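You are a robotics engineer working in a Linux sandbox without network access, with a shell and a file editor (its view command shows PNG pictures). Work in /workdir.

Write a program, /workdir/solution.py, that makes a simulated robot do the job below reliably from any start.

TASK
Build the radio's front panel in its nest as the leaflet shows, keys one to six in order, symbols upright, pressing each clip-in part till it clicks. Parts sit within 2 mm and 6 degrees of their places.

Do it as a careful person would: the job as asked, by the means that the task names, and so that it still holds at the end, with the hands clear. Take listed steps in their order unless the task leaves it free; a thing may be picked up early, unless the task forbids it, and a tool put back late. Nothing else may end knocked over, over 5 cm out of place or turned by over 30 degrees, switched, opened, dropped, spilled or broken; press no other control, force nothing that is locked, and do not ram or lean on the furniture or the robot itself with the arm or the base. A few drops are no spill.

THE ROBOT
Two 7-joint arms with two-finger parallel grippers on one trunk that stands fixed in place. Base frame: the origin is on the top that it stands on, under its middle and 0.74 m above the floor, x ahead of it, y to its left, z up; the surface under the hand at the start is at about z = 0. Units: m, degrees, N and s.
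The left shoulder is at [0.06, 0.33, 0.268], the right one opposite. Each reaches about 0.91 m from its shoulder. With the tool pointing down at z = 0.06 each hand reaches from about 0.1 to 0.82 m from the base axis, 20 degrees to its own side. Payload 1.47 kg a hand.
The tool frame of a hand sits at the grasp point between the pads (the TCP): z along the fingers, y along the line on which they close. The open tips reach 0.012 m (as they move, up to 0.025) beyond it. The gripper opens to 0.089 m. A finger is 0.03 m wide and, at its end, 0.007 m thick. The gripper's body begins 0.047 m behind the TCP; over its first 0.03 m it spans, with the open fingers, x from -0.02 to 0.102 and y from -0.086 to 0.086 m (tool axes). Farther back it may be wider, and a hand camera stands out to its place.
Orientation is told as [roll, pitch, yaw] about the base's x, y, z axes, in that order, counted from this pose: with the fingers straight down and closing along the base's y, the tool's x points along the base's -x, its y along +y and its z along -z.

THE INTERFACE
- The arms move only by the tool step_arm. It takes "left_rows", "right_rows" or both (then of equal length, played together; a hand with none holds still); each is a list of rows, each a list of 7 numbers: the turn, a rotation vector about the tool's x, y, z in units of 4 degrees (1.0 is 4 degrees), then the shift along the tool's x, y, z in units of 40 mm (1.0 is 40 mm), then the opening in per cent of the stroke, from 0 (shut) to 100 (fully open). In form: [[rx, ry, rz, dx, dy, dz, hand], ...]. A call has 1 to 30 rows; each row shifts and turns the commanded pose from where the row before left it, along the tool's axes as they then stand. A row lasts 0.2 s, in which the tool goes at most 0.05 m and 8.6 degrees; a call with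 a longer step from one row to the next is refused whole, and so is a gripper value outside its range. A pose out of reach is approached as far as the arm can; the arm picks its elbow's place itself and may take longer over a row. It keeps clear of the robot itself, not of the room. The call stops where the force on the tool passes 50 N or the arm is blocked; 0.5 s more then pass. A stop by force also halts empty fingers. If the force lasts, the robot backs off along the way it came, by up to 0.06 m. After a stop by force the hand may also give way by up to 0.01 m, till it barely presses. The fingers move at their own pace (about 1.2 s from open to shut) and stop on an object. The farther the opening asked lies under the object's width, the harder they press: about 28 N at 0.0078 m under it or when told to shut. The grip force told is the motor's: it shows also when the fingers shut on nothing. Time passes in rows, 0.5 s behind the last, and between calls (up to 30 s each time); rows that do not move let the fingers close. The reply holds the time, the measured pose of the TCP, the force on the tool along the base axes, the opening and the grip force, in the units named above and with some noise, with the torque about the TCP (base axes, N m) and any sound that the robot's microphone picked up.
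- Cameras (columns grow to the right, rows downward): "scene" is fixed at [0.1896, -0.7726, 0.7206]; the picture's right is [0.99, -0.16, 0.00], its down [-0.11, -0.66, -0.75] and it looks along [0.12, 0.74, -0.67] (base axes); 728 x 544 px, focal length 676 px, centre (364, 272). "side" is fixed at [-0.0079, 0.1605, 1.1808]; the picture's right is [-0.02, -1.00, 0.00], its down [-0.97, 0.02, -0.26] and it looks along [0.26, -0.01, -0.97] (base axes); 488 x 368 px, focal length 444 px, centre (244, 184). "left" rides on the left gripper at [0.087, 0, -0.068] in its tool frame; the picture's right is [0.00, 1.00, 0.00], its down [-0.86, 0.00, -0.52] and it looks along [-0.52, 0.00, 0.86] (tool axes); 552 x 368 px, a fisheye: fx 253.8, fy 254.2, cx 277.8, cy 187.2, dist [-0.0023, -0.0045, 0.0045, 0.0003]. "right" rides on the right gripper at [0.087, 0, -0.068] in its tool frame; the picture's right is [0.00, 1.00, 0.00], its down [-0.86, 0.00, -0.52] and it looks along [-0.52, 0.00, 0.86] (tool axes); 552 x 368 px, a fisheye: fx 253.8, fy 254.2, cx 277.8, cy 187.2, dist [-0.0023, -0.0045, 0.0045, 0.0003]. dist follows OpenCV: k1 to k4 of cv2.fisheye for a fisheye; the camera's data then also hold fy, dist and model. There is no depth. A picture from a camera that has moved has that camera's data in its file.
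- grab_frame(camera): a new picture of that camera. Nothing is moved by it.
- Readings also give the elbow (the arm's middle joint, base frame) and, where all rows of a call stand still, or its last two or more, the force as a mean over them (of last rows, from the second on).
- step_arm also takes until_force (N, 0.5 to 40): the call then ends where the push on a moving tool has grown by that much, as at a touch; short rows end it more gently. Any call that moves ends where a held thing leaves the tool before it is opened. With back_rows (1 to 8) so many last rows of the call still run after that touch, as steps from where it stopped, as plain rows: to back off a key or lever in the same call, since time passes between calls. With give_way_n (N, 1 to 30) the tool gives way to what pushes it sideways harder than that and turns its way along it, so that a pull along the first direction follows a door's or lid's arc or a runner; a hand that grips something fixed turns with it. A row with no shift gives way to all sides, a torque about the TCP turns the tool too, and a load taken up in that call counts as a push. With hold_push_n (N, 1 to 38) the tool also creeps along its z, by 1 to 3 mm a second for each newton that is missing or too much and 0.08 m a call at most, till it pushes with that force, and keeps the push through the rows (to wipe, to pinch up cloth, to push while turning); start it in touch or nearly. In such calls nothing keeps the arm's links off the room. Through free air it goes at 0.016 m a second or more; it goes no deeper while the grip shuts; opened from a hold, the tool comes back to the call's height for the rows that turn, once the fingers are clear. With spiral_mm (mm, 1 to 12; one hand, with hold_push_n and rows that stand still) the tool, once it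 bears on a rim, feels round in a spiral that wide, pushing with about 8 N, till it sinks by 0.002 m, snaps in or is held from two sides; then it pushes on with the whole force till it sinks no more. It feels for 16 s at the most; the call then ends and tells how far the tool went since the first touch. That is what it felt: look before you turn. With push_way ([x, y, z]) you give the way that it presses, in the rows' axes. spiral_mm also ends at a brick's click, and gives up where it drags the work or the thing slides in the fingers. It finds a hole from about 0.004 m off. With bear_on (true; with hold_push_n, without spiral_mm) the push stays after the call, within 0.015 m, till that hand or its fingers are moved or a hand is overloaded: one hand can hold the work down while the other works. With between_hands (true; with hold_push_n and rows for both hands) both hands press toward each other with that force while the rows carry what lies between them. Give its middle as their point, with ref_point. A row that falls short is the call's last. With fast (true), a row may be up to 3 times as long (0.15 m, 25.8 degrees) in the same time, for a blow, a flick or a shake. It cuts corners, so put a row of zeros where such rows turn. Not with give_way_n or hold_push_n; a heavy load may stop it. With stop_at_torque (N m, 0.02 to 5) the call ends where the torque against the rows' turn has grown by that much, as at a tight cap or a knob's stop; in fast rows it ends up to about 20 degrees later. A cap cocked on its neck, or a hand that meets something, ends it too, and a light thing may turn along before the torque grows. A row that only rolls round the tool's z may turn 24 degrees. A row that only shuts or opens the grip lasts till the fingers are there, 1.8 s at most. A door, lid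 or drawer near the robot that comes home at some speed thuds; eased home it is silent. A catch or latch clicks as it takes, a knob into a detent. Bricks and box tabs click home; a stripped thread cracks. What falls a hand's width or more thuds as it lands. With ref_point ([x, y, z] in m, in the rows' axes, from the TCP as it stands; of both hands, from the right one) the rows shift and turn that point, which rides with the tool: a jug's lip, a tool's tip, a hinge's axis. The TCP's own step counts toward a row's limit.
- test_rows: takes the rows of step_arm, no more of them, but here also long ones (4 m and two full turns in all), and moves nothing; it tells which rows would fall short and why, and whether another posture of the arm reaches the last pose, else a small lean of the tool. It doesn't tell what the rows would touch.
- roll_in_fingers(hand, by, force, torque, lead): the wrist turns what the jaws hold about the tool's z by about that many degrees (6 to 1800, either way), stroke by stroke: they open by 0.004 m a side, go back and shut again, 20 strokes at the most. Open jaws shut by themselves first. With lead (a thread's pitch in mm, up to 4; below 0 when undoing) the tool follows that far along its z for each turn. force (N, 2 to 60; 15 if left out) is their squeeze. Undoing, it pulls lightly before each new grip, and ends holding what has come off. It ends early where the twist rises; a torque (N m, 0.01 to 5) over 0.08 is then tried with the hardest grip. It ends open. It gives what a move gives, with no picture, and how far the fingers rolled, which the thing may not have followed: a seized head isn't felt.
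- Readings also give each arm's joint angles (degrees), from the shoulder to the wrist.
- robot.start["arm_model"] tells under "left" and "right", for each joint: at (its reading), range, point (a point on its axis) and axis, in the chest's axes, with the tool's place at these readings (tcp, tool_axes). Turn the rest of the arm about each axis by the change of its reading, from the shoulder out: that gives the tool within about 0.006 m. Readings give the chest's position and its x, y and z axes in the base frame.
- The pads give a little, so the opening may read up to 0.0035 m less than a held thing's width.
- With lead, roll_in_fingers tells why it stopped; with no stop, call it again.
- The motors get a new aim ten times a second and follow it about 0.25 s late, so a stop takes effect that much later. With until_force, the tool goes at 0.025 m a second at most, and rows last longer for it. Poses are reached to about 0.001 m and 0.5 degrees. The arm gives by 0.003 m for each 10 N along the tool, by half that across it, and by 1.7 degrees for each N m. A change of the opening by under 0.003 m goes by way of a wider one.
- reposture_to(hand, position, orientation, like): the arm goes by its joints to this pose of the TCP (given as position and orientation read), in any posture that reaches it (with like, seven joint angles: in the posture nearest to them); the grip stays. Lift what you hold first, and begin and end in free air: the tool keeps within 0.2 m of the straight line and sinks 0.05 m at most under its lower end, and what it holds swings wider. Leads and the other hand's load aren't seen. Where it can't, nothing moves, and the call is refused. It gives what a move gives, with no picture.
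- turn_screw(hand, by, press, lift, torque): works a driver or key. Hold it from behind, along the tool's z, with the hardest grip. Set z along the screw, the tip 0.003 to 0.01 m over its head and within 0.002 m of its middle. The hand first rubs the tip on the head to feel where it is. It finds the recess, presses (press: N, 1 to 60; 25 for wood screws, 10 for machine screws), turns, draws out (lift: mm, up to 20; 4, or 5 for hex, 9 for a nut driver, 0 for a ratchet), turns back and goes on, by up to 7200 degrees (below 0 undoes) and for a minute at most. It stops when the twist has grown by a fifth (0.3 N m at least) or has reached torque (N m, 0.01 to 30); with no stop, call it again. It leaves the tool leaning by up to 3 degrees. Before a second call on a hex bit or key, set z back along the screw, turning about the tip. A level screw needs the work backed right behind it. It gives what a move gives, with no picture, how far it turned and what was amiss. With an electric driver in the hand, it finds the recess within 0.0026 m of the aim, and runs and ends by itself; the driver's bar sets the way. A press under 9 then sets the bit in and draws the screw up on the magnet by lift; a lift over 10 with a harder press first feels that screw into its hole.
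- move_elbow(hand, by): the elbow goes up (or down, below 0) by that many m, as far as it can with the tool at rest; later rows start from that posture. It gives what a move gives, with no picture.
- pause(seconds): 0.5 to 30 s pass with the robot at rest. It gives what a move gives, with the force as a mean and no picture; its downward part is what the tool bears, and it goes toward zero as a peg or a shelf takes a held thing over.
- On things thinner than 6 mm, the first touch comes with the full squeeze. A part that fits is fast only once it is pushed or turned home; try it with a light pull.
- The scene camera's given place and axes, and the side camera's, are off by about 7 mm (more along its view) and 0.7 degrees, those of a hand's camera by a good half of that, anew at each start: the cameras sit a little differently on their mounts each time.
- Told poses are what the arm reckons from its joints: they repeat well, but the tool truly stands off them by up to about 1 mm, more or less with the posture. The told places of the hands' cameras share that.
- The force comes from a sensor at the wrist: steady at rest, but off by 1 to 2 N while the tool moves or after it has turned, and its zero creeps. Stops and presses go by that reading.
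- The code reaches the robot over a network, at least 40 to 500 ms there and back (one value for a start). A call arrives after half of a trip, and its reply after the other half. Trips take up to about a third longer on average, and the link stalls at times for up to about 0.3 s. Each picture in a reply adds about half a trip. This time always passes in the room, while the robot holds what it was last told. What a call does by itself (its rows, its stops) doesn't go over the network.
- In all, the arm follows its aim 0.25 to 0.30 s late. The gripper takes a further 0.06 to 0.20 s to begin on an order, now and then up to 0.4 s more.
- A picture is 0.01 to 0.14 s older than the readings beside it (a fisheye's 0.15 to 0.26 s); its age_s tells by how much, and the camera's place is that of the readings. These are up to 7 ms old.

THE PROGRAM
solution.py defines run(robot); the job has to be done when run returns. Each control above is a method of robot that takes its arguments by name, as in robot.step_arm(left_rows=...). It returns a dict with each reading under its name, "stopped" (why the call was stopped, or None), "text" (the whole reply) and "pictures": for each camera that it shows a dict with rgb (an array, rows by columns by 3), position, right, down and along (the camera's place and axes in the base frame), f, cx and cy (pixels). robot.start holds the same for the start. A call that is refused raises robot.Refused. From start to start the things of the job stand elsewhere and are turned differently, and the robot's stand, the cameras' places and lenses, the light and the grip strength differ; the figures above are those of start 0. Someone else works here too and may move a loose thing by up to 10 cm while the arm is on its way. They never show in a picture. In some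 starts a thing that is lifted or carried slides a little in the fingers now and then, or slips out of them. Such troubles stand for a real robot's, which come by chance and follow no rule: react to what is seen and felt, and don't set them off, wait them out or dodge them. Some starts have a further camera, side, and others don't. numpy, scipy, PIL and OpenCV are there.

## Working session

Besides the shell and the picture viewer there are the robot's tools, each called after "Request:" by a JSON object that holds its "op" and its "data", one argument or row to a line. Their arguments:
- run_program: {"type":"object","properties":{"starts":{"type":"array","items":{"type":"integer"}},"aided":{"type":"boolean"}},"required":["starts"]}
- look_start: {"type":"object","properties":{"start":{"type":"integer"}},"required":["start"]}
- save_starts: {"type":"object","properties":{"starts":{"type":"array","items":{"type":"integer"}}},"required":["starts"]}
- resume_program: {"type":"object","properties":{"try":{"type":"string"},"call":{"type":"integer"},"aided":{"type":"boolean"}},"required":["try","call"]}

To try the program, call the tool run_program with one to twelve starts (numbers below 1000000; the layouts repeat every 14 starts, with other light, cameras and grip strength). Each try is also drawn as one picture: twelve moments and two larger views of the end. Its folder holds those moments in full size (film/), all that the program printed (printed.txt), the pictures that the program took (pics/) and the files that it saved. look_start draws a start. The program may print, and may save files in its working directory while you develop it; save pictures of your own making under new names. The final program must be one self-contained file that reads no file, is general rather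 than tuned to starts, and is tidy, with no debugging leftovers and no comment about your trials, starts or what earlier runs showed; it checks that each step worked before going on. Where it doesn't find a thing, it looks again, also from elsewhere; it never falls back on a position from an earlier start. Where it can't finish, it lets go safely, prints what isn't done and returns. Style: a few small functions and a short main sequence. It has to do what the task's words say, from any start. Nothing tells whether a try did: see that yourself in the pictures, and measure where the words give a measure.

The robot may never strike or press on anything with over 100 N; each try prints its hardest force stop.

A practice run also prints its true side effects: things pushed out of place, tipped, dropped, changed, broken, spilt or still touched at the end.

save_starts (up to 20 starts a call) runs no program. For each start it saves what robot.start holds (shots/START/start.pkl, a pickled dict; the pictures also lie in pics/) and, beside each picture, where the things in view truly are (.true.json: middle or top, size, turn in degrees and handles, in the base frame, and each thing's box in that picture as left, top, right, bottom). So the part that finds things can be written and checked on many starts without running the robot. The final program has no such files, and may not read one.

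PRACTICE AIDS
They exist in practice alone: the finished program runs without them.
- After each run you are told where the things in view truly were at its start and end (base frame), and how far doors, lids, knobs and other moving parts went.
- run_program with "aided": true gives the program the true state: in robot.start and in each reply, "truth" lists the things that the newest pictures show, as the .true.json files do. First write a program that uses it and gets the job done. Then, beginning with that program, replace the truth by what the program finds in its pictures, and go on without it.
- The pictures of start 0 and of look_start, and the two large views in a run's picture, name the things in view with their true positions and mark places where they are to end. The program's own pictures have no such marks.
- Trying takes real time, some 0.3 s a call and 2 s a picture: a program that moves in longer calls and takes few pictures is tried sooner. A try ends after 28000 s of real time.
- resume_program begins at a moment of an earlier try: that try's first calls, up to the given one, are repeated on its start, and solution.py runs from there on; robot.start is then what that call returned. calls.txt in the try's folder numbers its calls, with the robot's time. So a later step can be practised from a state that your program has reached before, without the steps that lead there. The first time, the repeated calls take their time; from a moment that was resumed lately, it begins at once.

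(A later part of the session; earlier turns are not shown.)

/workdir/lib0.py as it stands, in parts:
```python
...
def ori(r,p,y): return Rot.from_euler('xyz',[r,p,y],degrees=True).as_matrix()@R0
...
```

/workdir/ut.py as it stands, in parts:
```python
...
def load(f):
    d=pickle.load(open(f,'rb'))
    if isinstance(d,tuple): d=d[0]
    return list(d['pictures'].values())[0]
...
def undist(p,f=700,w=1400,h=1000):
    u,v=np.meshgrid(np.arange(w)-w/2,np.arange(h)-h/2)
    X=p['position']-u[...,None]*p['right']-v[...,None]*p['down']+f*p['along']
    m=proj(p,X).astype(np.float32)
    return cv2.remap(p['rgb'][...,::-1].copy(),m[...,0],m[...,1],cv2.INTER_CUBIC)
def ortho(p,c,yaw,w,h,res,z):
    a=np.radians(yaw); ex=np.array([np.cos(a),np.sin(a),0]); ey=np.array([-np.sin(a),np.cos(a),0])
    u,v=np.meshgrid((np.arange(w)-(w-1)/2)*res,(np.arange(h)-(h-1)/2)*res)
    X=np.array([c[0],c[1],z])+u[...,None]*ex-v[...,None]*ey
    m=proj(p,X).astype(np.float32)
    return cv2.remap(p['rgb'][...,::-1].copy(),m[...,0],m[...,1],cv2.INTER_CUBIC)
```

Request:
{"op": "run_program", "data": {
  "starts": [14]
}}

```text
start 14: the program ran to its end; ended at 340 s after 243 calls; force stops 0; side effects: none; picture: runs/005_start14/film.png
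truly, at the start (base frame, m): white light guide middle [0.39, -0.192, 0.012], turned -108.0 degrees; silver knob ring middle [0.168, 0.331, 0.004], turned -47.0 degrees; silver knob ring middle [0.135, 0.424, 0.004], turned -3.0 degrees; display middle [0.408, 0.137, 0.007], turned 68.0 degrees; number one key middle [0.149, -0.005, 0.01], turned -47.0 degrees; number two key middle [0.434, 0.045, 0.01], turned -74.0 degrees; number three key middle [0.205, -0.154, 0.01], turned -109.0 degrees; number four key middle [0.2, 0.01, 0.01], turned -120.0 degrees; number five key middle [0.291, -0.115, 0.01], turned -72.0 degrees; number six key middle [0.244, -0.078, 0.01], turned -91.0 degrees; red power key middle [0.175, -0.052, 0.01], turned -65.0 degrees; blue eject key middle [0.174, -0.232, 0.01], turned 47.0 degrees; black bezel middle [0.398, 0.531, 0.009], turned 180.0 degrees; silver slot trim middle [0.361, 0.382, 0.006], turned 56.0 degrees; black fascia knob middle [0.156, 0.078, 0.01], turned 6.0 degrees; black fascia knob middle [0.4, -0.369, 0.01], turned -71.0 degrees
truly, at the end (base frame, m): white light guide middle [0.39, -0.192, 0.012], turned -108.0 degrees; silver knob ring middle [0.168, 0.331, 0.004], turned -47.0 degrees; silver knob ring middle [0.135, 0.424, 0.004], turned -3.0 degrees; display middle [0.408, 0.137, 0.007], turned 68.0 degrees; number one key middle [0.149, -0.005, 0.01], turned -47.0 degrees; number two key middle [0.434, 0.045, 0.01], turned -74.0 degrees; number three key middle [0.205, -0.154, 0.01], turned -109.0 degrees; number four key middle [0.2, 0.01, 0.01], turned -120.0 degrees; number five key middle [0.291, -0.115, 0.01], turned -72.0 degrees; number six key middle [0.244, -0.078, 0.01], turned -91.0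 degrees; red power key middle [0.175, -0.052, 0.01], turned -65.0 degrees; blue eject key middle [0.174, -0.232, 0.01], turned 47.0 degrees; black bezel middle [0.398, 0.531, 0.009], turned 180.0 degrees; silver slot trim middle [0.361, 0.382, 0.006], turned 56.0 degrees; black fascia knob middle [0.156, 0.078, 0.01], turned 6.0 degrees; black fascia knob middle [0.4, -0.369, 0.01], turned -71.0 degrees
649 0.0964] err mm [ 0.2 -0.4  0.6] deg [-0.01 -0.28 -0.05] [96.1, -95.7, -73.4, 140.3, -77.2, 119.1, -167.2] []
left t 312.7 to [0.3653 0.382  0.109 ] err mm [-0.1 -0.2 -0.7] deg [0.4 0.3 0.3] [75.8, -95.0, -71.6, 150.7, -76.3, 103.7, -132.4] []
left t 313.9 to [0.3653 0.382  0.079 ] err mm [ 0.2 -0.7  0.8] deg [-0.2  0.  -0.3] [73.7, -95.9, -77.3, 152.4, -81.3, 101.0, -134.0] []
left t 315.8 to [0.3655 0.3813 0.1098] err mm [-0.4  0.5 -0.2] deg [ 0.1 -0.1  0.1] [75.3, -95.4, -71.4, 150.9, -76.2, 103.6, -133.3] []
left t 317.5 to [0.3994 0.382  0.0876] err mm [ 0.2  0.2 -0.4] deg [-0.17 -0.1  -0.1 ] [101.6, -85.0, -83.7, 119.2, -61.3, 114.8, -133.7] []
left t 318.7 to [0.3994 0.382  0.0576] err mm [-0.3 -0.3  0.2] deg [ 0.26  0.4  -0.15] [101.9, -87.3, -87.0, 119.6, -64.9, 113.6, -133.7] []
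left t 320.6 to [0.3991 0.3817 0.0878] err mm [ 0.1  0.2 -0.1] deg [ 0.  -0.2  0. ] [101.9, -85.0, -83.7, 119.0, -61.3, 115.2, -133.3] []
left t 323.2 to [0.3439 0.3721 0.0978] err mm [33.8  5.1 -5.7] deg [15.73  4.35 90.96] [110.0, -115.9, -66.3, 132.9, -84.2, 146.9, -175.4] []
left t 324.5 to [0.3439 0.3721 0.0678] err mm [32.5  4.  24.4] deg [16.02  4.08 90.44] [110.2, -115.6, -66.4, 133.1, -84.1, 146.9, -175.4] []
left t 326.4 to [0.3764 0.3761 0.1222] err mm [-0.1 -0.2  0.7] deg [0. 0. 0.] [110.2, -107.7, -64.7, 131.3, -76.5, 143.2, -174.1] []
left t 327.8 to [0.1749 0.3119 0.0926] err mm [184.6  58.   28.8] deg [-4.99  8.69 84.61] [113.4, -115.7, -61.0, 136.3, -78.8, 151.1, -175.6] []
left t 329.1 to [0.1749 0.3119 0.0626] err mm [181.8  56.5  58.7] deg [-4.92  8.8  84.15] [113.4, -115.7, -61.1, 136.8, -78.3, 151.1, -175.4] []
left t 331.1 to [0.3567 0.3684 0.1513] err mm [-0.9 -0.5  0. ] deg [ 0.29 -0.18 -0.12] [112.8, -107.1, -59.6, 134.8, -71.4, 146.7, -174.8] []
left t 332.5 to [0.1888 0.2978 0.0826] err mm [127.2  52.5  53.5] deg [-4.9   4.97 41.16] [115.5, -115.7, -58.4, 146.3, -71.3, 152.9, -175.6] []
left t 333.6 to [0.1888 0.2978 0.0526] err mm [119.   48.4  79.5] deg [-4.29  4.54 39.31] [115.4, -115.9, -59.2, 148.5, -70.9, 152.8, -175.3] []
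left t 335.5 to [0.3078 0.3462 0.1621] err mm [ 0.  -0.4  0.6] deg [-0.  -0.  -0.1] [115.9, -108.4, -55.5, 145.7, -64.2, 149.2, -174.8] []
left t 338.1 to [0.208  0.2926 0.0826] err mm [ 0.5 -0.7  0.1] deg [0.2  0.26 0.15] [117.3, -101.1, -73.0, 166.2, -66.3, 133.8, -161.4] []
left t 339.3 to [0.208  0.2926 0.0526] err mm [-0.2  0.1  0.1] deg [-0.1   0.17  0.1 ] [113.5, -100.3, -81.0, 168.6, -75.1, 131.0, -164.2] []
```

```bash
cd /workdir/runs/005_start14; grep -v "^right t\|^left t" printed.txt | cut -c1-200 | head -64;  grep "^right t\|^left t" printed.txt | awk 'NR>17 && (NR%3==0)' | sed 's/to.*deg \[[^]]*\]//' | head -40
```

```text
start 0.0 [0.3632, -0.1468, 0.3164] [-0.1, 0.1, -0.1] 0.0888 0.0 [0.0, 0.0, 0.0] None
x+40 1.1 [0.3229, -0.1468, 0.3168] [-0.1, -0.1, -0.1] 0.0888 0.2 [0.0, -0.1, 0.2] None
zero 2.4 [0.3236, -0.1467, 0.3168] [-0.1, 0.1, -0.1] 0.0888 0.0 [0.2, 0.0, -0.1] None
zero 4.0 [0.3236, -0.1467, 0.3168] [-0.1, 0.1, -0.1] 0.0888 0.0 [0.1, 0.0, 0.1] None
x-40 5.2 [0.3638, -0.1475, 0.3164] [-0.1, 0.3, -0.2] 0.0888 0.0 [0.3, 0.3, 0.0] None
zero 6.5 [0.3633, -0.1474, 0.3166] [-0.1, 0.1, -0.2] 0.0888 0.1 [0.0, 0.0, -0.1] None
y+80 8.2 [0.3635, -0.0663, 0.3166] [-0.1, 0.1, -0.1] 0.0888 0.0 [0.2, 0.0, -0.1] None
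y-80 10.1 [0.3626, -0.147, 0.316] [-0.1, 0.1, -0.2] 0.0888 0.1 [0.1, 0.0, -0.1] None
y+.2 11.2 [0.3626, -0.1467, 0.316] [-0.1, 0.1, -0.2] 0.0888 0.1 [0.2, 0.0, -0.1] None
y+.2 12.4 [0.3626, -0.1467, 0.316] [-0.1, 0.1, -0.2] 0.0888 0.0 [0.1, 0.1, 0.0] None
y+.2 13.8 [0.3637, -0.1467, 0.3169] [-0.1, 0.1, -0.1] 0.0888 0.1 [0.2, 0.2, 0.1] None
y+.2 14.9 [0.3638, -0.1467, 0.3169] [-0.1, 0.1, -0.1] 0.0888 0.1 [0.1, 0.0, -0.3] None
y+.2 16.2 [0.3636, -0.1456, 0.317] [-0.1, 0.1, -0.1] 0.0888 0.0 [0.2, -0.1, -0.2] None
y+.2 17.4 [0.3636, -0.1457, 0.3169] [-0.1, 0.1, -0.1] 0.0888 0.1 [-0.1, -0.3, 0.0] None
y-.2 18.6 [0.3636, -0.1457, 0.3169] [-0.1, 0.1, -0.1] 0.0888 0.0 [0.2, -0.1, -0.2] None
y-.2 19.8 [0.3636, -0.1457, 0.3169] [-0.1, 0.1, -0.1] 0.0888 0.0 [0.3, -0.1, -0.1] None
y-.2 21.0 [0.3639, -0.1465, 0.3168] [-0.1, 0.1, -0.2] 0.0888 0.0 [0.0, -0.2, -0.1] None
y-.2 22.2 [0.3638, -0.1464, 0.3168] [-0.1, 0.1, -0.1] 0.0888 0.0 [0.2, 0.0, -0.2] None
y-.2 23.4 [0.3638, -0.1464, 0.3168] [-0.1, 0.1, -0.1] 0.0888 0.0 [0.2, -0.1, -0.4] None
y-.2 24.6 [0.3638, -0.1464, 0.3168] [-0.1, 0.1, -0.1] 0.0888 0.1 [0.2, -0.1, -0.4] None
x+.5 25.8 [0.3627, -0.1466, 0.3169] [-0.1, 0.1, -0.1] 0.0888 0.0 [0.3, 0.1, -0.3] None
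x+.5 26.9 [0.3627, -0.1466, 0.3169] [-0.1, 0.1, -0.2] 0.0888 0.1 [0.2, 0.0, -0.1] None
x+.5 28.1 [0.3617, -0.147, 0.3168] [-0.1, 0.1, -0.1] 0.0888 0.1 [0.3, 0.1, 0.0] None
x-.5 29.4 [0.3617, -0.1469, 0.3168] [-0.1, 0.1, -0.1] 0.0888 0.0 [0.1, 0.1, 0.0] None
x-.5 30.5 [0.3628, -0.1468, 0.3169] [-0.1, 0.1, -0.2] 0.0888 0.0 [0.2, 0.0, 0.1] None
x-.5 31.7 [0.3627, -0.1468, 0.3169] [-0.1, 0.1, -0.1] 0.0888 0.1 [0.2, 0.0, 0.0] None
rz+.2 32.9 [0.3627, -0.1468, 0.3169] [-0.1, 0.1, -0.1] 0.0888 0.1 [0.2, -0.1, 0.1] None
rz+.2 34.1 [0.3639, -0.1468, 0.3164] [-0.1, 0.1, -0.7] 0.0888 0.1 [0.2, -0.2, 0.0] None
rz+.2 35.3 [0.3639, -0.1467, 0.3165] [-0.1, 0.1, -0.6] 0.0888 0.0 [0.1, -0.2, -0.1] None
rz-.2 36.5 [0.3639, -0.1467, 0.3165] [-0.1, 0.1, -0.6] 0.0888 0.0 [0.1, -0.1, 0.0] None
rz-.2 37.8 [0.3639, -0.1468, 0.3164] [-0.1, 0.1, -0.2] 0.0888 0.0 [0.2, -0.2, -0.1] None
rz-.2 39.1 [0.3639, -0.1467, 0.3164] [-0.1, 0.1, -0.1] 0.0888 0.1 [0.2, -0.2, 0.0] None
grip100 42.7 [0.2992, -0.2998, 0.1003] [-0.1, 0.1, -0.1] 0.0888 0.0 [0.2, -0.1, 0.0] None
touch 51.1 [0.3002, -0.3003, 0.0121] [0.0, 0.1, -0.2] 0.0888 0.1 [0.2, 0.0, 0.4] stopped in row 26 (right hand): the force on the tool changed by as much as was asked; the commanded pose now lies on t
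touch 52.5 [0.3001, -0.3003, 0.0121] [0.0, 0.1, -0.2] 0.0888 0.1 [0.1, -0.1, 0.1] None
grip75 56.1 [0.2998, -0.2998, 0.0448] [0.0, -0.3, 0.4] 0.0667 0.2 [0.1, 0.3, -0.2] None
touch 62.5 [0.3001, -0.3002, 0.0192] [-0.1, 0.1, -0.1] 0.0667 0.1 [0.1, 0.0, 0.1] stopped in row 18 (right hand): the force on the tool changed by as much as was asked; the commanded pose now lies on 
touch 64.0 [0.3, -0.3002, 0.0192] [-0.1, 0.1, -0.1] 0.0667 0.2 [0.0, 0.1, 0.0] None
grip55 67.4 [0.3003, -0.3008, 0.0455] [0.0, 0.0, -0.1] 0.0489 0.1 [0.2, 0.1, -0.3] None
touch 73.2 [0.2996, -0.2994, 0.023] [0.0, 0.0, -0.1] 0.0489 0.0 [-0.3, 0.4, 0.4] stopped in row 14 (right hand): the force on the tool changed by as much as was asked; the commanded pose now lies on t
touch 74.5 [0.2996, -0.2994, 0.023] [0.0, 0.0, -0.1] 0.0489 0.1 [0.1, 0.2, 0.2] None
grip40 78.1 [0.3002, -0.2999, 0.045] [0.0, 0.0, 0.4] 0.0359 0.0 [-0.1, -0.1, -0.4] None
touch 83.6 [0.3004, -0.3002, 0.0242] [0.0, 0.0, -0.1] 0.0359 0.5 [0.1, 0.1, 0.2] stopped in row 12 (right hand): the force on the tool changed by as much as was asked; the commanded pose now lies on t
touch 85.0 [0.3004, -0.3002, 0.0242] [0.0, 0.0, -0.1] 0.0359 0.3 [0.1, -0.1, 0.2] None
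grip28 88.5 [0.2997, -0.2999, 0.0449] [0.0, 0.0, -0.1] 0.0248 0.1 [0.1, 0.0, -0.1] None
touch 93.8 [0.2996, -0.2999, 0.025] [0.0, 0.0, -0.2] 0.0248 0.0 [0.0, 0.0, 0.7] stopped in row 13 (right hand): the force on the tool changed by as much as was asked; the commanded pose now lies on th
touch 95.2 [0.2996, -0.2999, 0.025] [0.0, 0.0, -0.2] 0.0248 0.0 [-0.1, -0.2, 0.5] None
grip16 98.6 [0.3007, -0.2997, 0.0451] [0.1, 0.0, 0.4] 0.014 0.0 [0.1, 0.1, -0.2] None
touch 103.9 [0.3002, -0.3001, 0.025] [0.0, 0.0, -0.1] 0.014 0.0 [-0.1, 0.1, 0.5] stopped in row 12 (right hand): the force on the tool changed by as much as was asked; the commanded pose now lies on t
touch 105.3 [0.3002, -0.3002, 0.025] [0.1, 0.0, -0.1] 0.014 0.0 [0.1, 0.1, 0.3] None
grip8 108.6 [0.2994, -0.3002, 0.0447] [0.1, 0.0, -0.1] 0.0081 0.1 [0.0, -0.1, -0.2] None
touch 114.0 [0.3005, -0.3001, 0.0251] [0.0, 0.0, -0.1] 0.0081 0.0 [-0.1, 0.3, 0.6] stopped in row 13 (right hand): the force on the tool changed by as much as was asked; the commanded pose now lies on
touch 115.5 [0.3005, -0.3001, 0.0251] [0.1, 0.0, -0.2] 0.0081 0.0 [0.2, 0.2, 0.3] None
grip0 118.9 [0.2995, -0.2997, 0.0447] [0.1, -0.1, 0.3] 0.0 17.5 [0.0, 0.0, -0.2] None
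touch 124.4 [0.2996, -0.2997, 0.0243] [-0.4, -0.1, -0.2] 0.0 17.2 [0.1, 0.1, -0.1] stopped in row 13 (right hand): the force on the tool changed by as much as was asked; the commanded pose now lies on
touch 125.9 [0.2997, -0.2997, 0.0243] [-0.4, -0.2, -0.2] 0.0 17.0 [0.1, 0.0, -0.1] None
t: 125.9
left_position: [0.4284, 0.1754, 0.265]
left_orientation: [0.0, 0.0, -0.1]
left_contact_force: [0.1, 0.2, 0.0]
left_mean force: [0.06, 0.43, -0.01]
left_moment: [-0.03, 0.02, 0.0]
left_finger_gap: 0.0888
left_grasp_force: 0.0
right t 129.7  [41.2, -37.5, -43.3, 171.1, -36.4, 44.4, -147.8] []
right t 136.2  [63.1, -18.0, -40.1, 149.0, -16.2, 45.9, -144.2] []
right t 141.3  [39.3, 18.9, -25.2, 114.5, 14.7, 78.4, -173.8] []
right t 147.1  [-55.3, 44.6, 93.2, 130.3, -49.1, 79.6, -173.2] []
right t 153.9  [-89.8, 31.1, 114.3, 146.6, -36.2, 53.3, -78.6] []
right t 159.9  [-106.2, 50.5, 101.5, 146.4, -57.6, 63.6, -143.3] []
right t 164.8  [-67.7, 50.3, 74.1, 114.9, -40.8, 88.1, -151.0] []
right t 170.6  [-70.7, 103.0, 111.9, 132.8, -82.3, 130.8, -174.1] []
right t 177.4  [-95.9, 96.9, 106.0, 144.2, -81.2, 105.0, -81.6] []
right t 183.6  [-53.0, 90.5, 106.6, 149.0, -76.0, 98.5, -83.0] []
right t 188.4  [-46.0, 95.2, 97.3, 124.4, -60.2, 104.1, -95.8] []
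right t 194.2  [-33.9, 93.1, 103.3, 132.9, -72.9, 112.8, -137.9] []
right t 201.0  [-55.5, 88.1, 106.7, 150.6, -74.5, 96.3, -34.2] []
right t 208.8  [-27.4, 95.2, 109.6, 151.2, -75.1, 104.1, -145.2] []
right t 213.9  [1.7, 82.5, 96.7, 121.3, -62.1, 116.2, -141.8] []
right t 219.0  [-9.2, 88.4, 105.6, 141.0, -73.3, 112.8, -166.0] []
right t 226.2  [-63.9, 94.2, 127.6, 148.0, -59.1, 112.7, -90.5] []
left t 231.1  [42.2, -36.6, -4.8, 163.9, -3.7, 52.5, -139.5] []
left t 238.6  [42.0, -24.6, -31.7, 158.5, 12.8, 53.0, -172.2] []
left t 246.6  [58.7, -13.5, -15.1, 155.6, -5.7, 37.5, -131.6] []
left t 256.3  [122.9, -81.9, -68.4, 149.6, -66.6, 103.4, -175.4] []
left t 262.1  [119.4, -115.4, -64.8, 158.2, -76.2, 128.0, -175.7] []
left t 268.5  [134.2, -115.1, -39.1, 139.1, -64.1, 156.6, -175.5] []
left t 272.7  [134.3, -110.1, -37.1, 135.4, -60.7, 156.4, -175.6] []
left t 277.1  [131.8, -107.2, -35.7, 131.9, -59.4, 156.7, -175.1] []
left t 283.7  [74.7, -111.2, -60.0, 135.1, -84.6, 125.9, -154.3] []
left t 288.7  [99.6, -85.1, -77.6, 99.3, -70.1, 128.9, -154.1] []
left t 293.6  [104.2, -102.7, -63.4, 107.3, -88.2, 146.6, -175.3] []
left t 297.9  [108.3, -106.0, -55.7, 107.5, -88.6, 153.3, -175.5] []
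left t 302.1  [110.2, -105.2, -53.3, 110.0, -85.6, 155.5, -175.3] []
left t 307.3  [97.9, -99.9, -72.5, 139.9, -79.0, 123.6, -165.5] []
left t 312.7  [75.8, -95.0, -71.6, 150.7, -76.3, 103.7, -132.4] []
left t 317.5  [101.6, -85.0, -83.7, 119.2, -61.3, 114.8, -133.7] []
left t 323.2  [110.0, -115.9, -66.3, 132.9, -84.2, 146.9, -175.4] []
left t 327.8  [113.4, -115.7, -61.0, 136.3, -78.8, 151.1, -175.6] []
left t 332.5  [115.5, -115.7, -58.4, 146.3, -71.3, 152.9, -175.6] []
left t 338.1  [117.3, -101.1, -73.0, 166.2, -66.3, 133.8, -161.4] []
```

```bash
cd /workdir; python3 -c "
from ut import *
D='runs/005_start14/'
rows=[np.hstack([undist(load(D+f'{n}{j}.pkl'),f,400,300) for j in range(4)]) for n,f in (('guide',500),('knob',800),('five',900),('power',900))]
cv2.imwrite('v/a.png',np.vstack(rows))
ims=[undist(load(D+f'bezel{j}.pkl'),480,700,600) for j in (0,1,3,4)]
im=np.vstack([np.hstack(ims[:2]),np.hstack(ims[2:])])
cv2.imwrite('v/b.png',(255*(im/255.)**0.6).astype(np.uint8))
ims=[undist(load(D+f'{n}.pkl'),f,500,400) for n,f in (('trim0',500),('trim1',500),('trim2',500),('trim3',500),('ring2',900),('ring1',400))]
cv2.imwrite('v/c.png',np.vstack([np.hstack(ims[:3]),np.hstack(ims[3:])]))
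ims=[load(D+f'{n}.pkl')['rgb'][::-1,::-1,::-1] for n in ('ft100','ft55','ft28','ft16','ft8','ft0')]
cv2.imwrite('v/d.png',np.vstack([np.hstack(ims[:3]),np.hstack(ims[3:])]))
"
```

```text
(no output)
```

View /workdir/v/a.png

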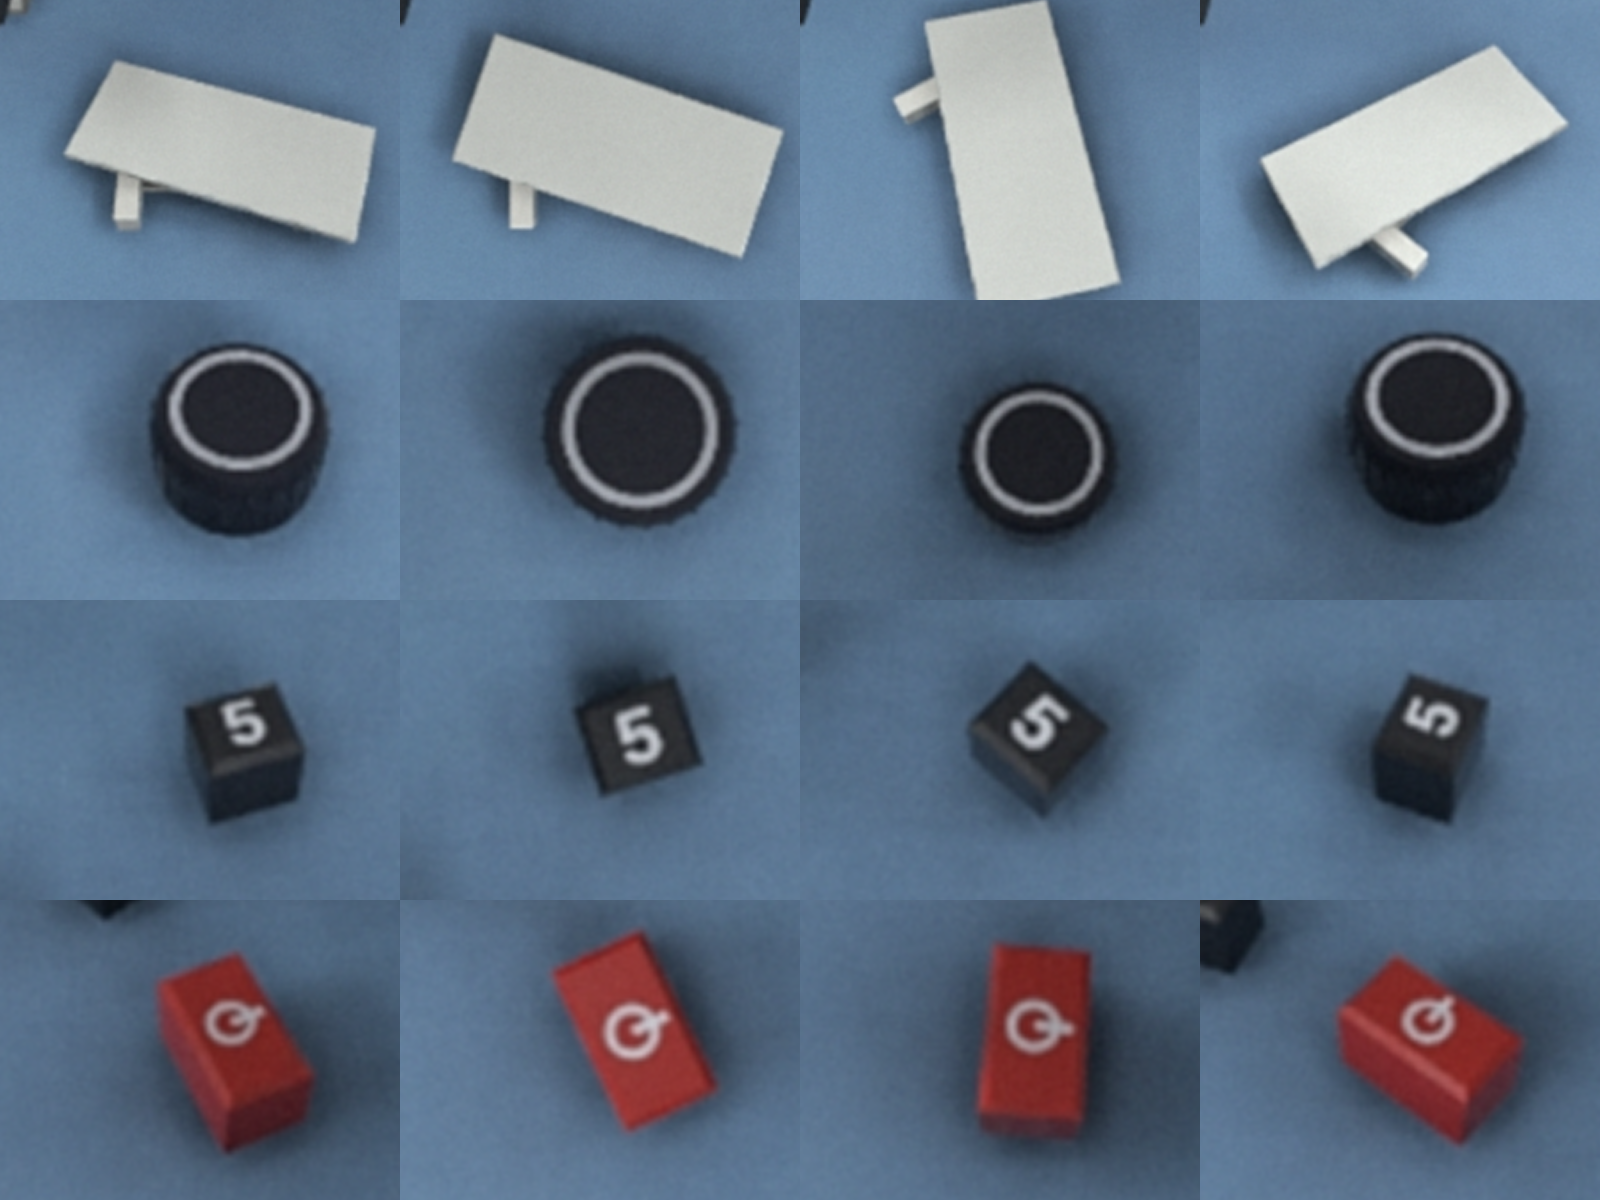

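View /workdir/v/b.png

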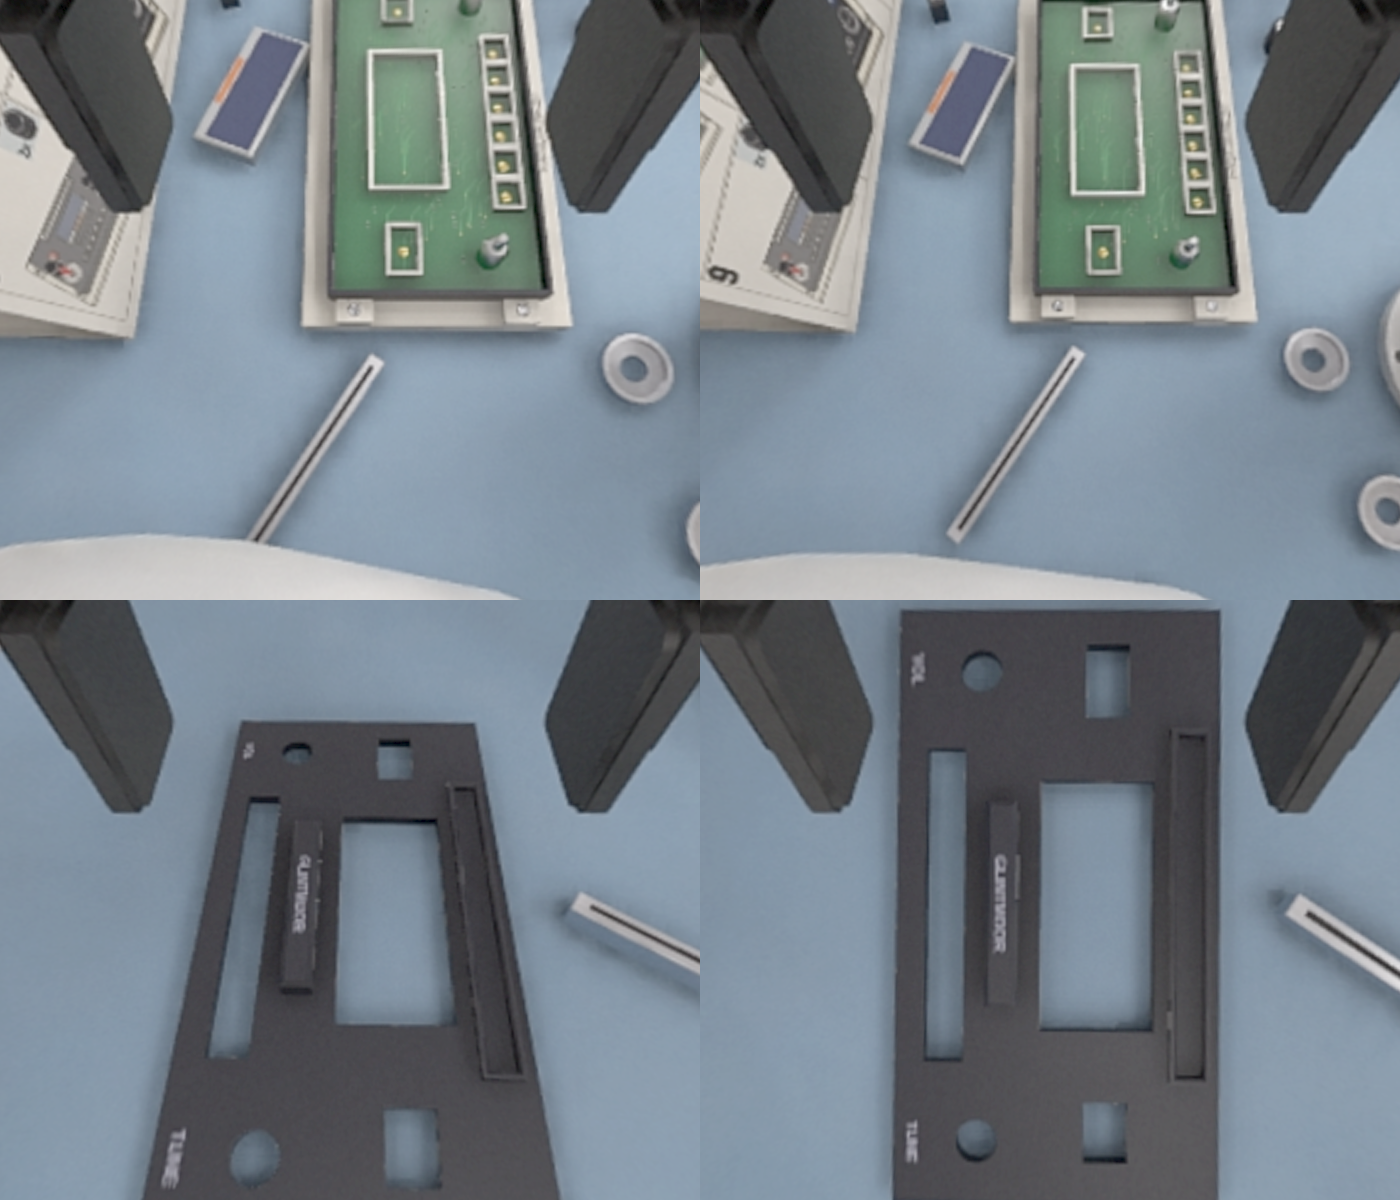

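View /workdir/v/c.png

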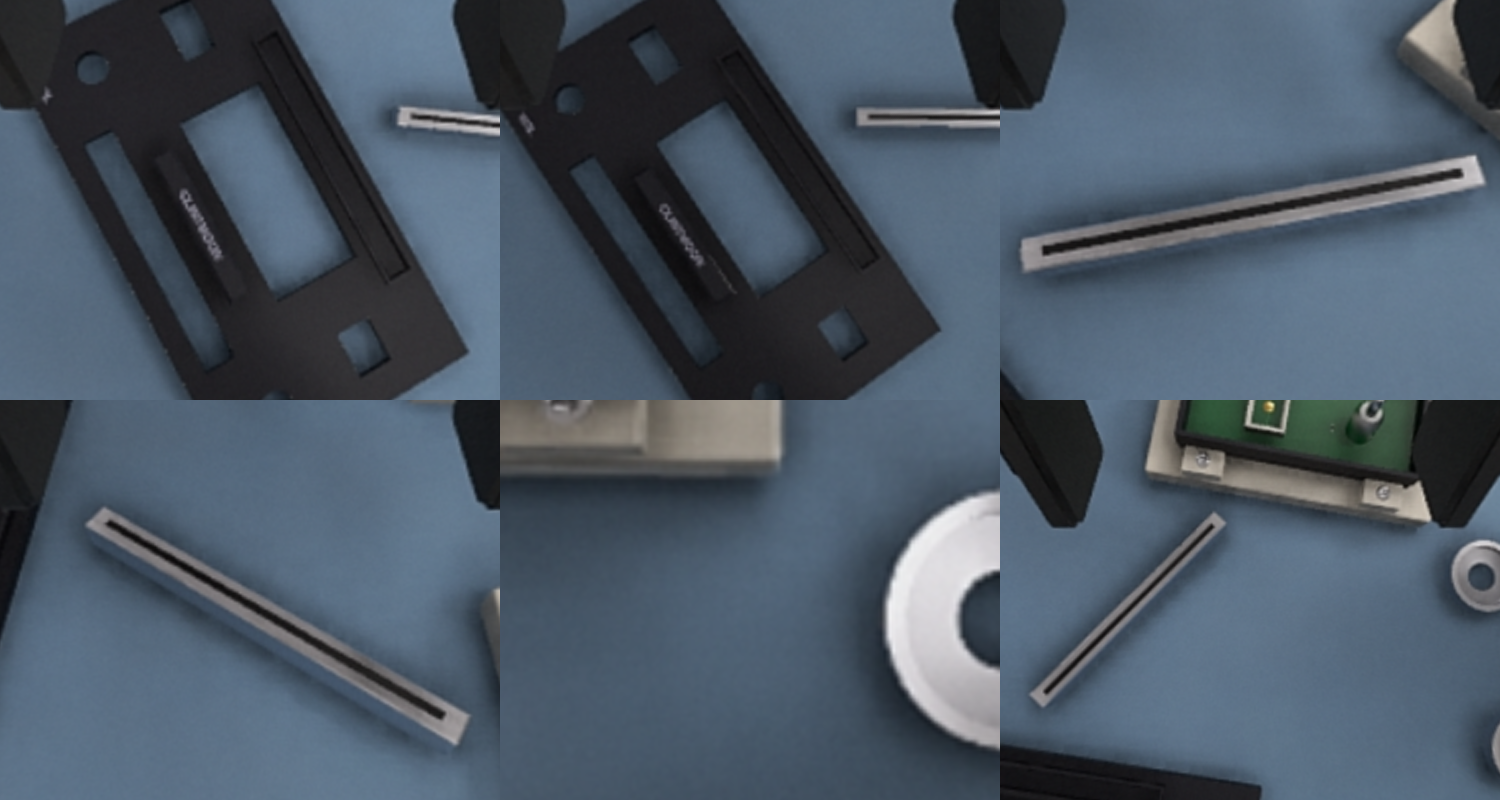

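View /workdir/v/d.png

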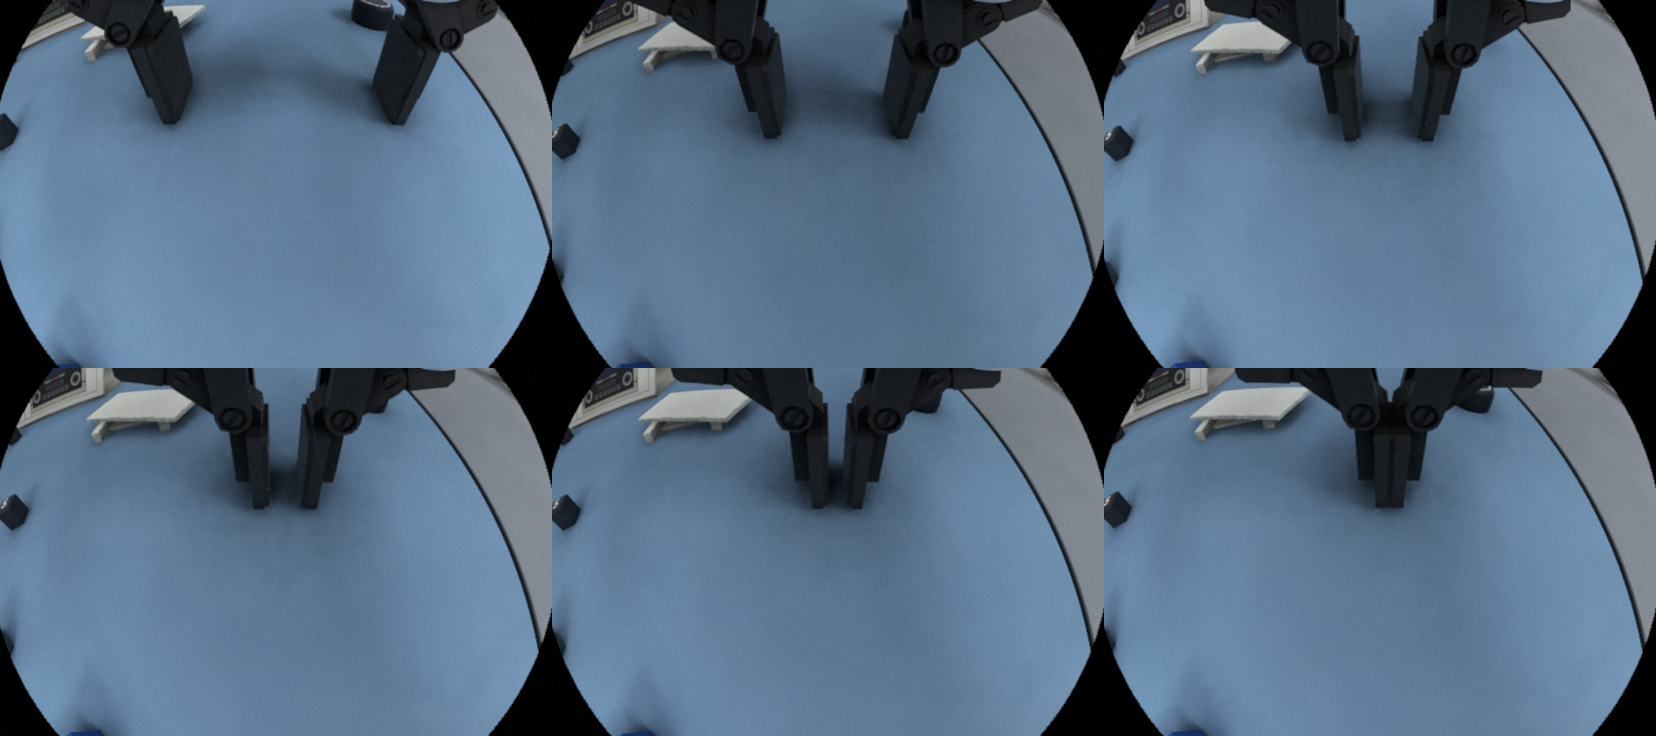

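```bash
cd /workdir; cat >> ut.py <<'E'
from scipy.spatial.transform import Rotation as Rot
def fix(p,m):
    "camera corrected by mount error m (rotvec, shift in camera axes)"
    R=np.array([p['right'],p['down'],p['along']]).T
    u,_,vt=np.linalg.svd(R); R=u@vt
    R2=R@Rot.from_rotvec(m[:3]).as_matrix()
    q=dict(p); q['position']=p['position']+R@m[3:6]; q['right'],q['down'],q['along']=R2.T
    if len(m)>6:
        q['f']=p['f']*(1+m[6]); q['fy']=p['fy']*(1+m[7]); q['cx']=p['cx']+m[8]*100; q['cy']=p['cy']+m[9]*100
        q['dist']=p['dist']+[m[10],0,0,0]
    return q
def ray(p,uv):
    uv=np.asarray(uv,float)
    x=(uv[...,0]-p['cx'])/p['f']; y=(uv[...,1]-p['cy'])/p.get('fy',p['f'])
    if p.get('model')=='fisheye':
        td=np.hypot(x,y)+1e-12; th=td.copy(); k=p['dist']
        for _ in range(5): th=td/(1+k[0]*th**2+k[1]*th**4+k[2]*th**6+k[3]*th**8)
        c=np.stack([x/td*np.sin(th),y/td*np.sin(th),np.cos(th)],-1)
    else: c=np.stack([x,y,np.ones_like(x)],-1)
    return c@np.array([p['right'],p['down'],p['along']])
def onplane(p,uv,z):
    d=ray(p,uv); return p['position']+d*((z-p['position'][2])/d[...,2])[...,None]
E
cat > m1.py <<'E'
from ut import *
from scipy.optimize import least_squares
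D='runs/005_start14/'
P=[load(D+f'nest{j}.pkl') for j in range(14)]+[load(D+f'bezel{j}.pkl') for j in range(2)]
ims=[ortho(p,(0.295,0.17),-90,400,260,0.0008,0.02) for p in P]
cv2.imwrite('v/a.png',np.vstack([np.hstack(ims[r*4:r*4+4]) for r in range(4)]))
E
python3 m1.py
```

```text
(no output)
```

View /workdir/v/a.png

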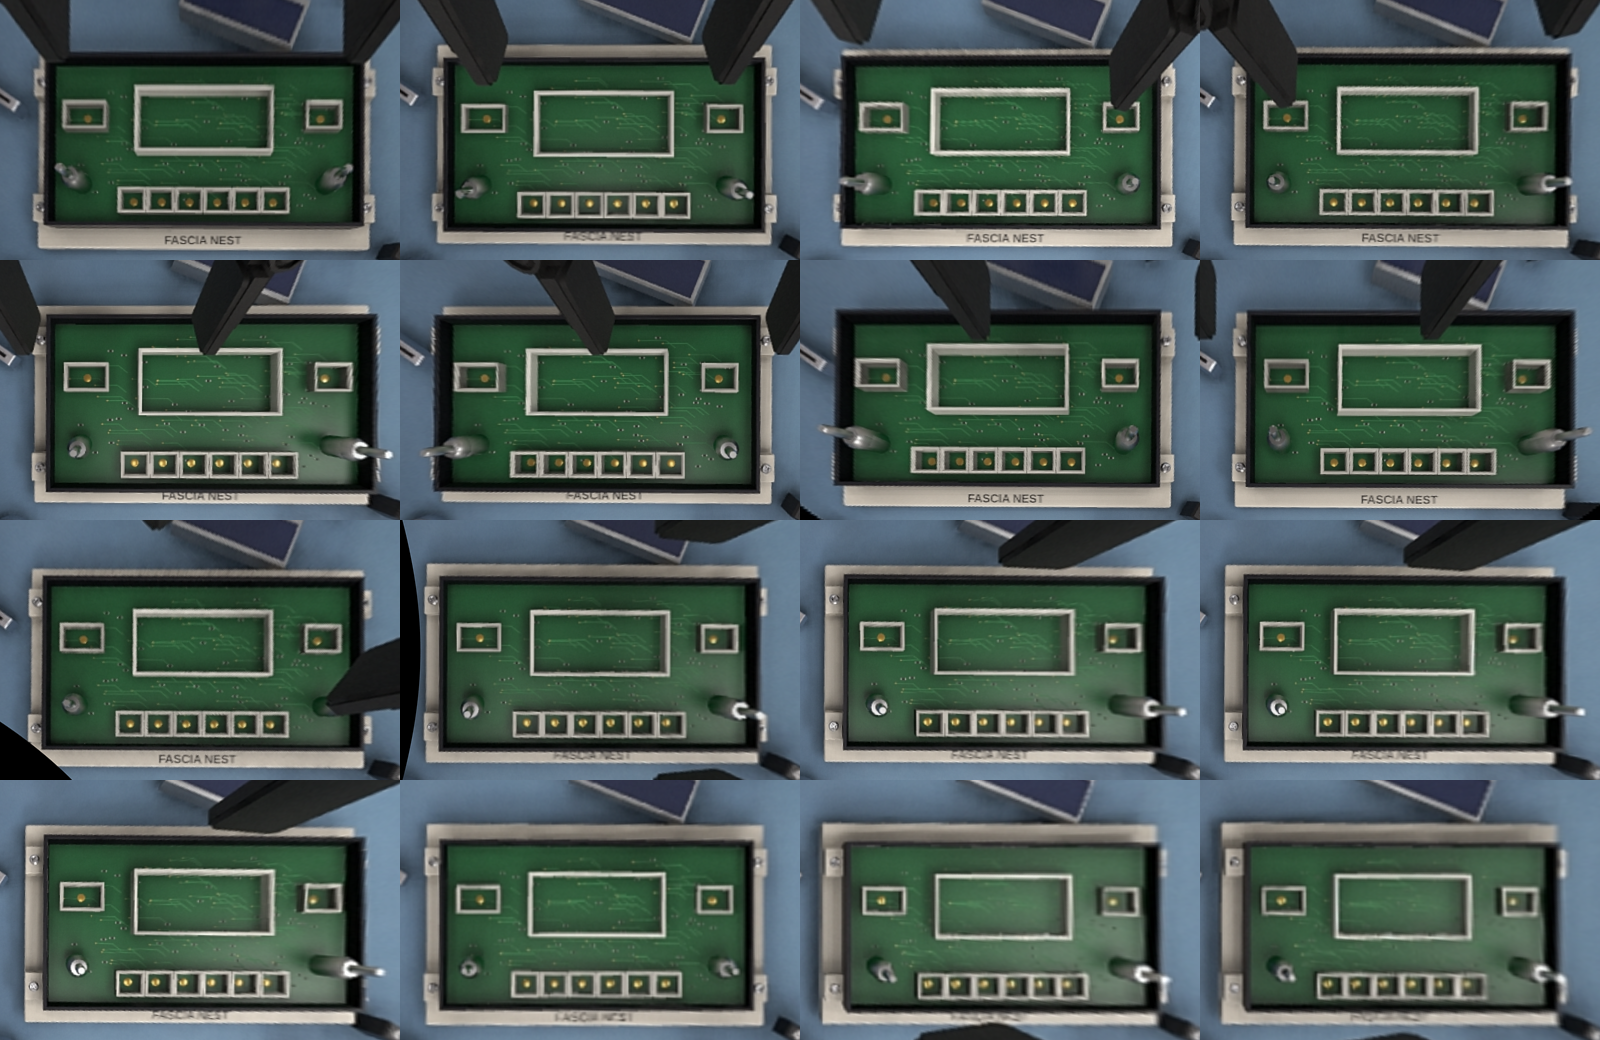

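```bash
cd /workdir; cat > m2.py <<'E'
from ut import *
from lib0 import ori
import glob
for D in ('runs/005_start14/','runs/003_start0/'):
  for side in ('left','right'):
    A=[];B=[]
    for f in sorted(glob.glob(D+'*.pkl')):
        d,l=pickle.load(open(f,'rb'))
        if side not in d['pictures']: continue
        p=d['pictures'][side]; R=ori(*l[side+'_orientation'])
        A.append(R.T@(p['position']-l[side+'_position'])); B.append(np.r_[R.T@p['along'],R.T@p['right']])
    if A: print(D,side,len(A),np.median(A,0).round(5),np.std(A,0).round(5),np.median(B,0).round(5),np.std(B,0).round(4))
E
python3 m2.py; python3 -c "
from ut import *
D='runs/005_start14/'
a=ortho(load(D+'nest1.pkl'),(0.295,0.17),-90,1500,900,0.0002,0.022)
for x in range(0,1500,50): cv2.line(a,(x,0),(x,10),(0,255,255),1); cv2.putText(a,str((x-750)//5),(x-10,25),0,0.35,(0,255,255))
for y in range(0,900,50): cv2.line(a,(0,y),(10,y),(0,255,255),1); cv2.putText(a,str((450-y)//5),(12,y+4),0,0.35,(0,255,255))
cv2.imwrite('v/a.png',a)"
```

```text
runs/005_start14/ left 29 [ 0.08709 -0.00042 -0.06801] [0.00039 0.00034 0.00035] [-5.1803e-01  1.0100e-03  8.5532e-01  1.2000e-03  1.0000e+00 -4.8000e-04] [0.0017 0.0011 0.001  0.001  0.     0.001 ]
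runs/005_start14/ right 32 [ 0.0863  -0.00029 -0.0677 ] [0.00042 0.00024 0.00025] [-5.1850e-01  4.5000e-04  8.5505e-01  5.7000e-04  1.0000e+00 -1.5000e-04] [0.0009 0.0011 0.0005 0.0008 0.     0.0011]
runs/003_start0/ left 14 [ 0.08594  0.00019 -0.06786] [0.00026 0.00034 0.00043] [-5.17940e-01 -1.50000e-03  8.55400e-01  4.60000e-04  1.00001e+00
  2.10000e-03] [0.0007 0.0013 0.0004 0.0008 0.     0.0014]
```

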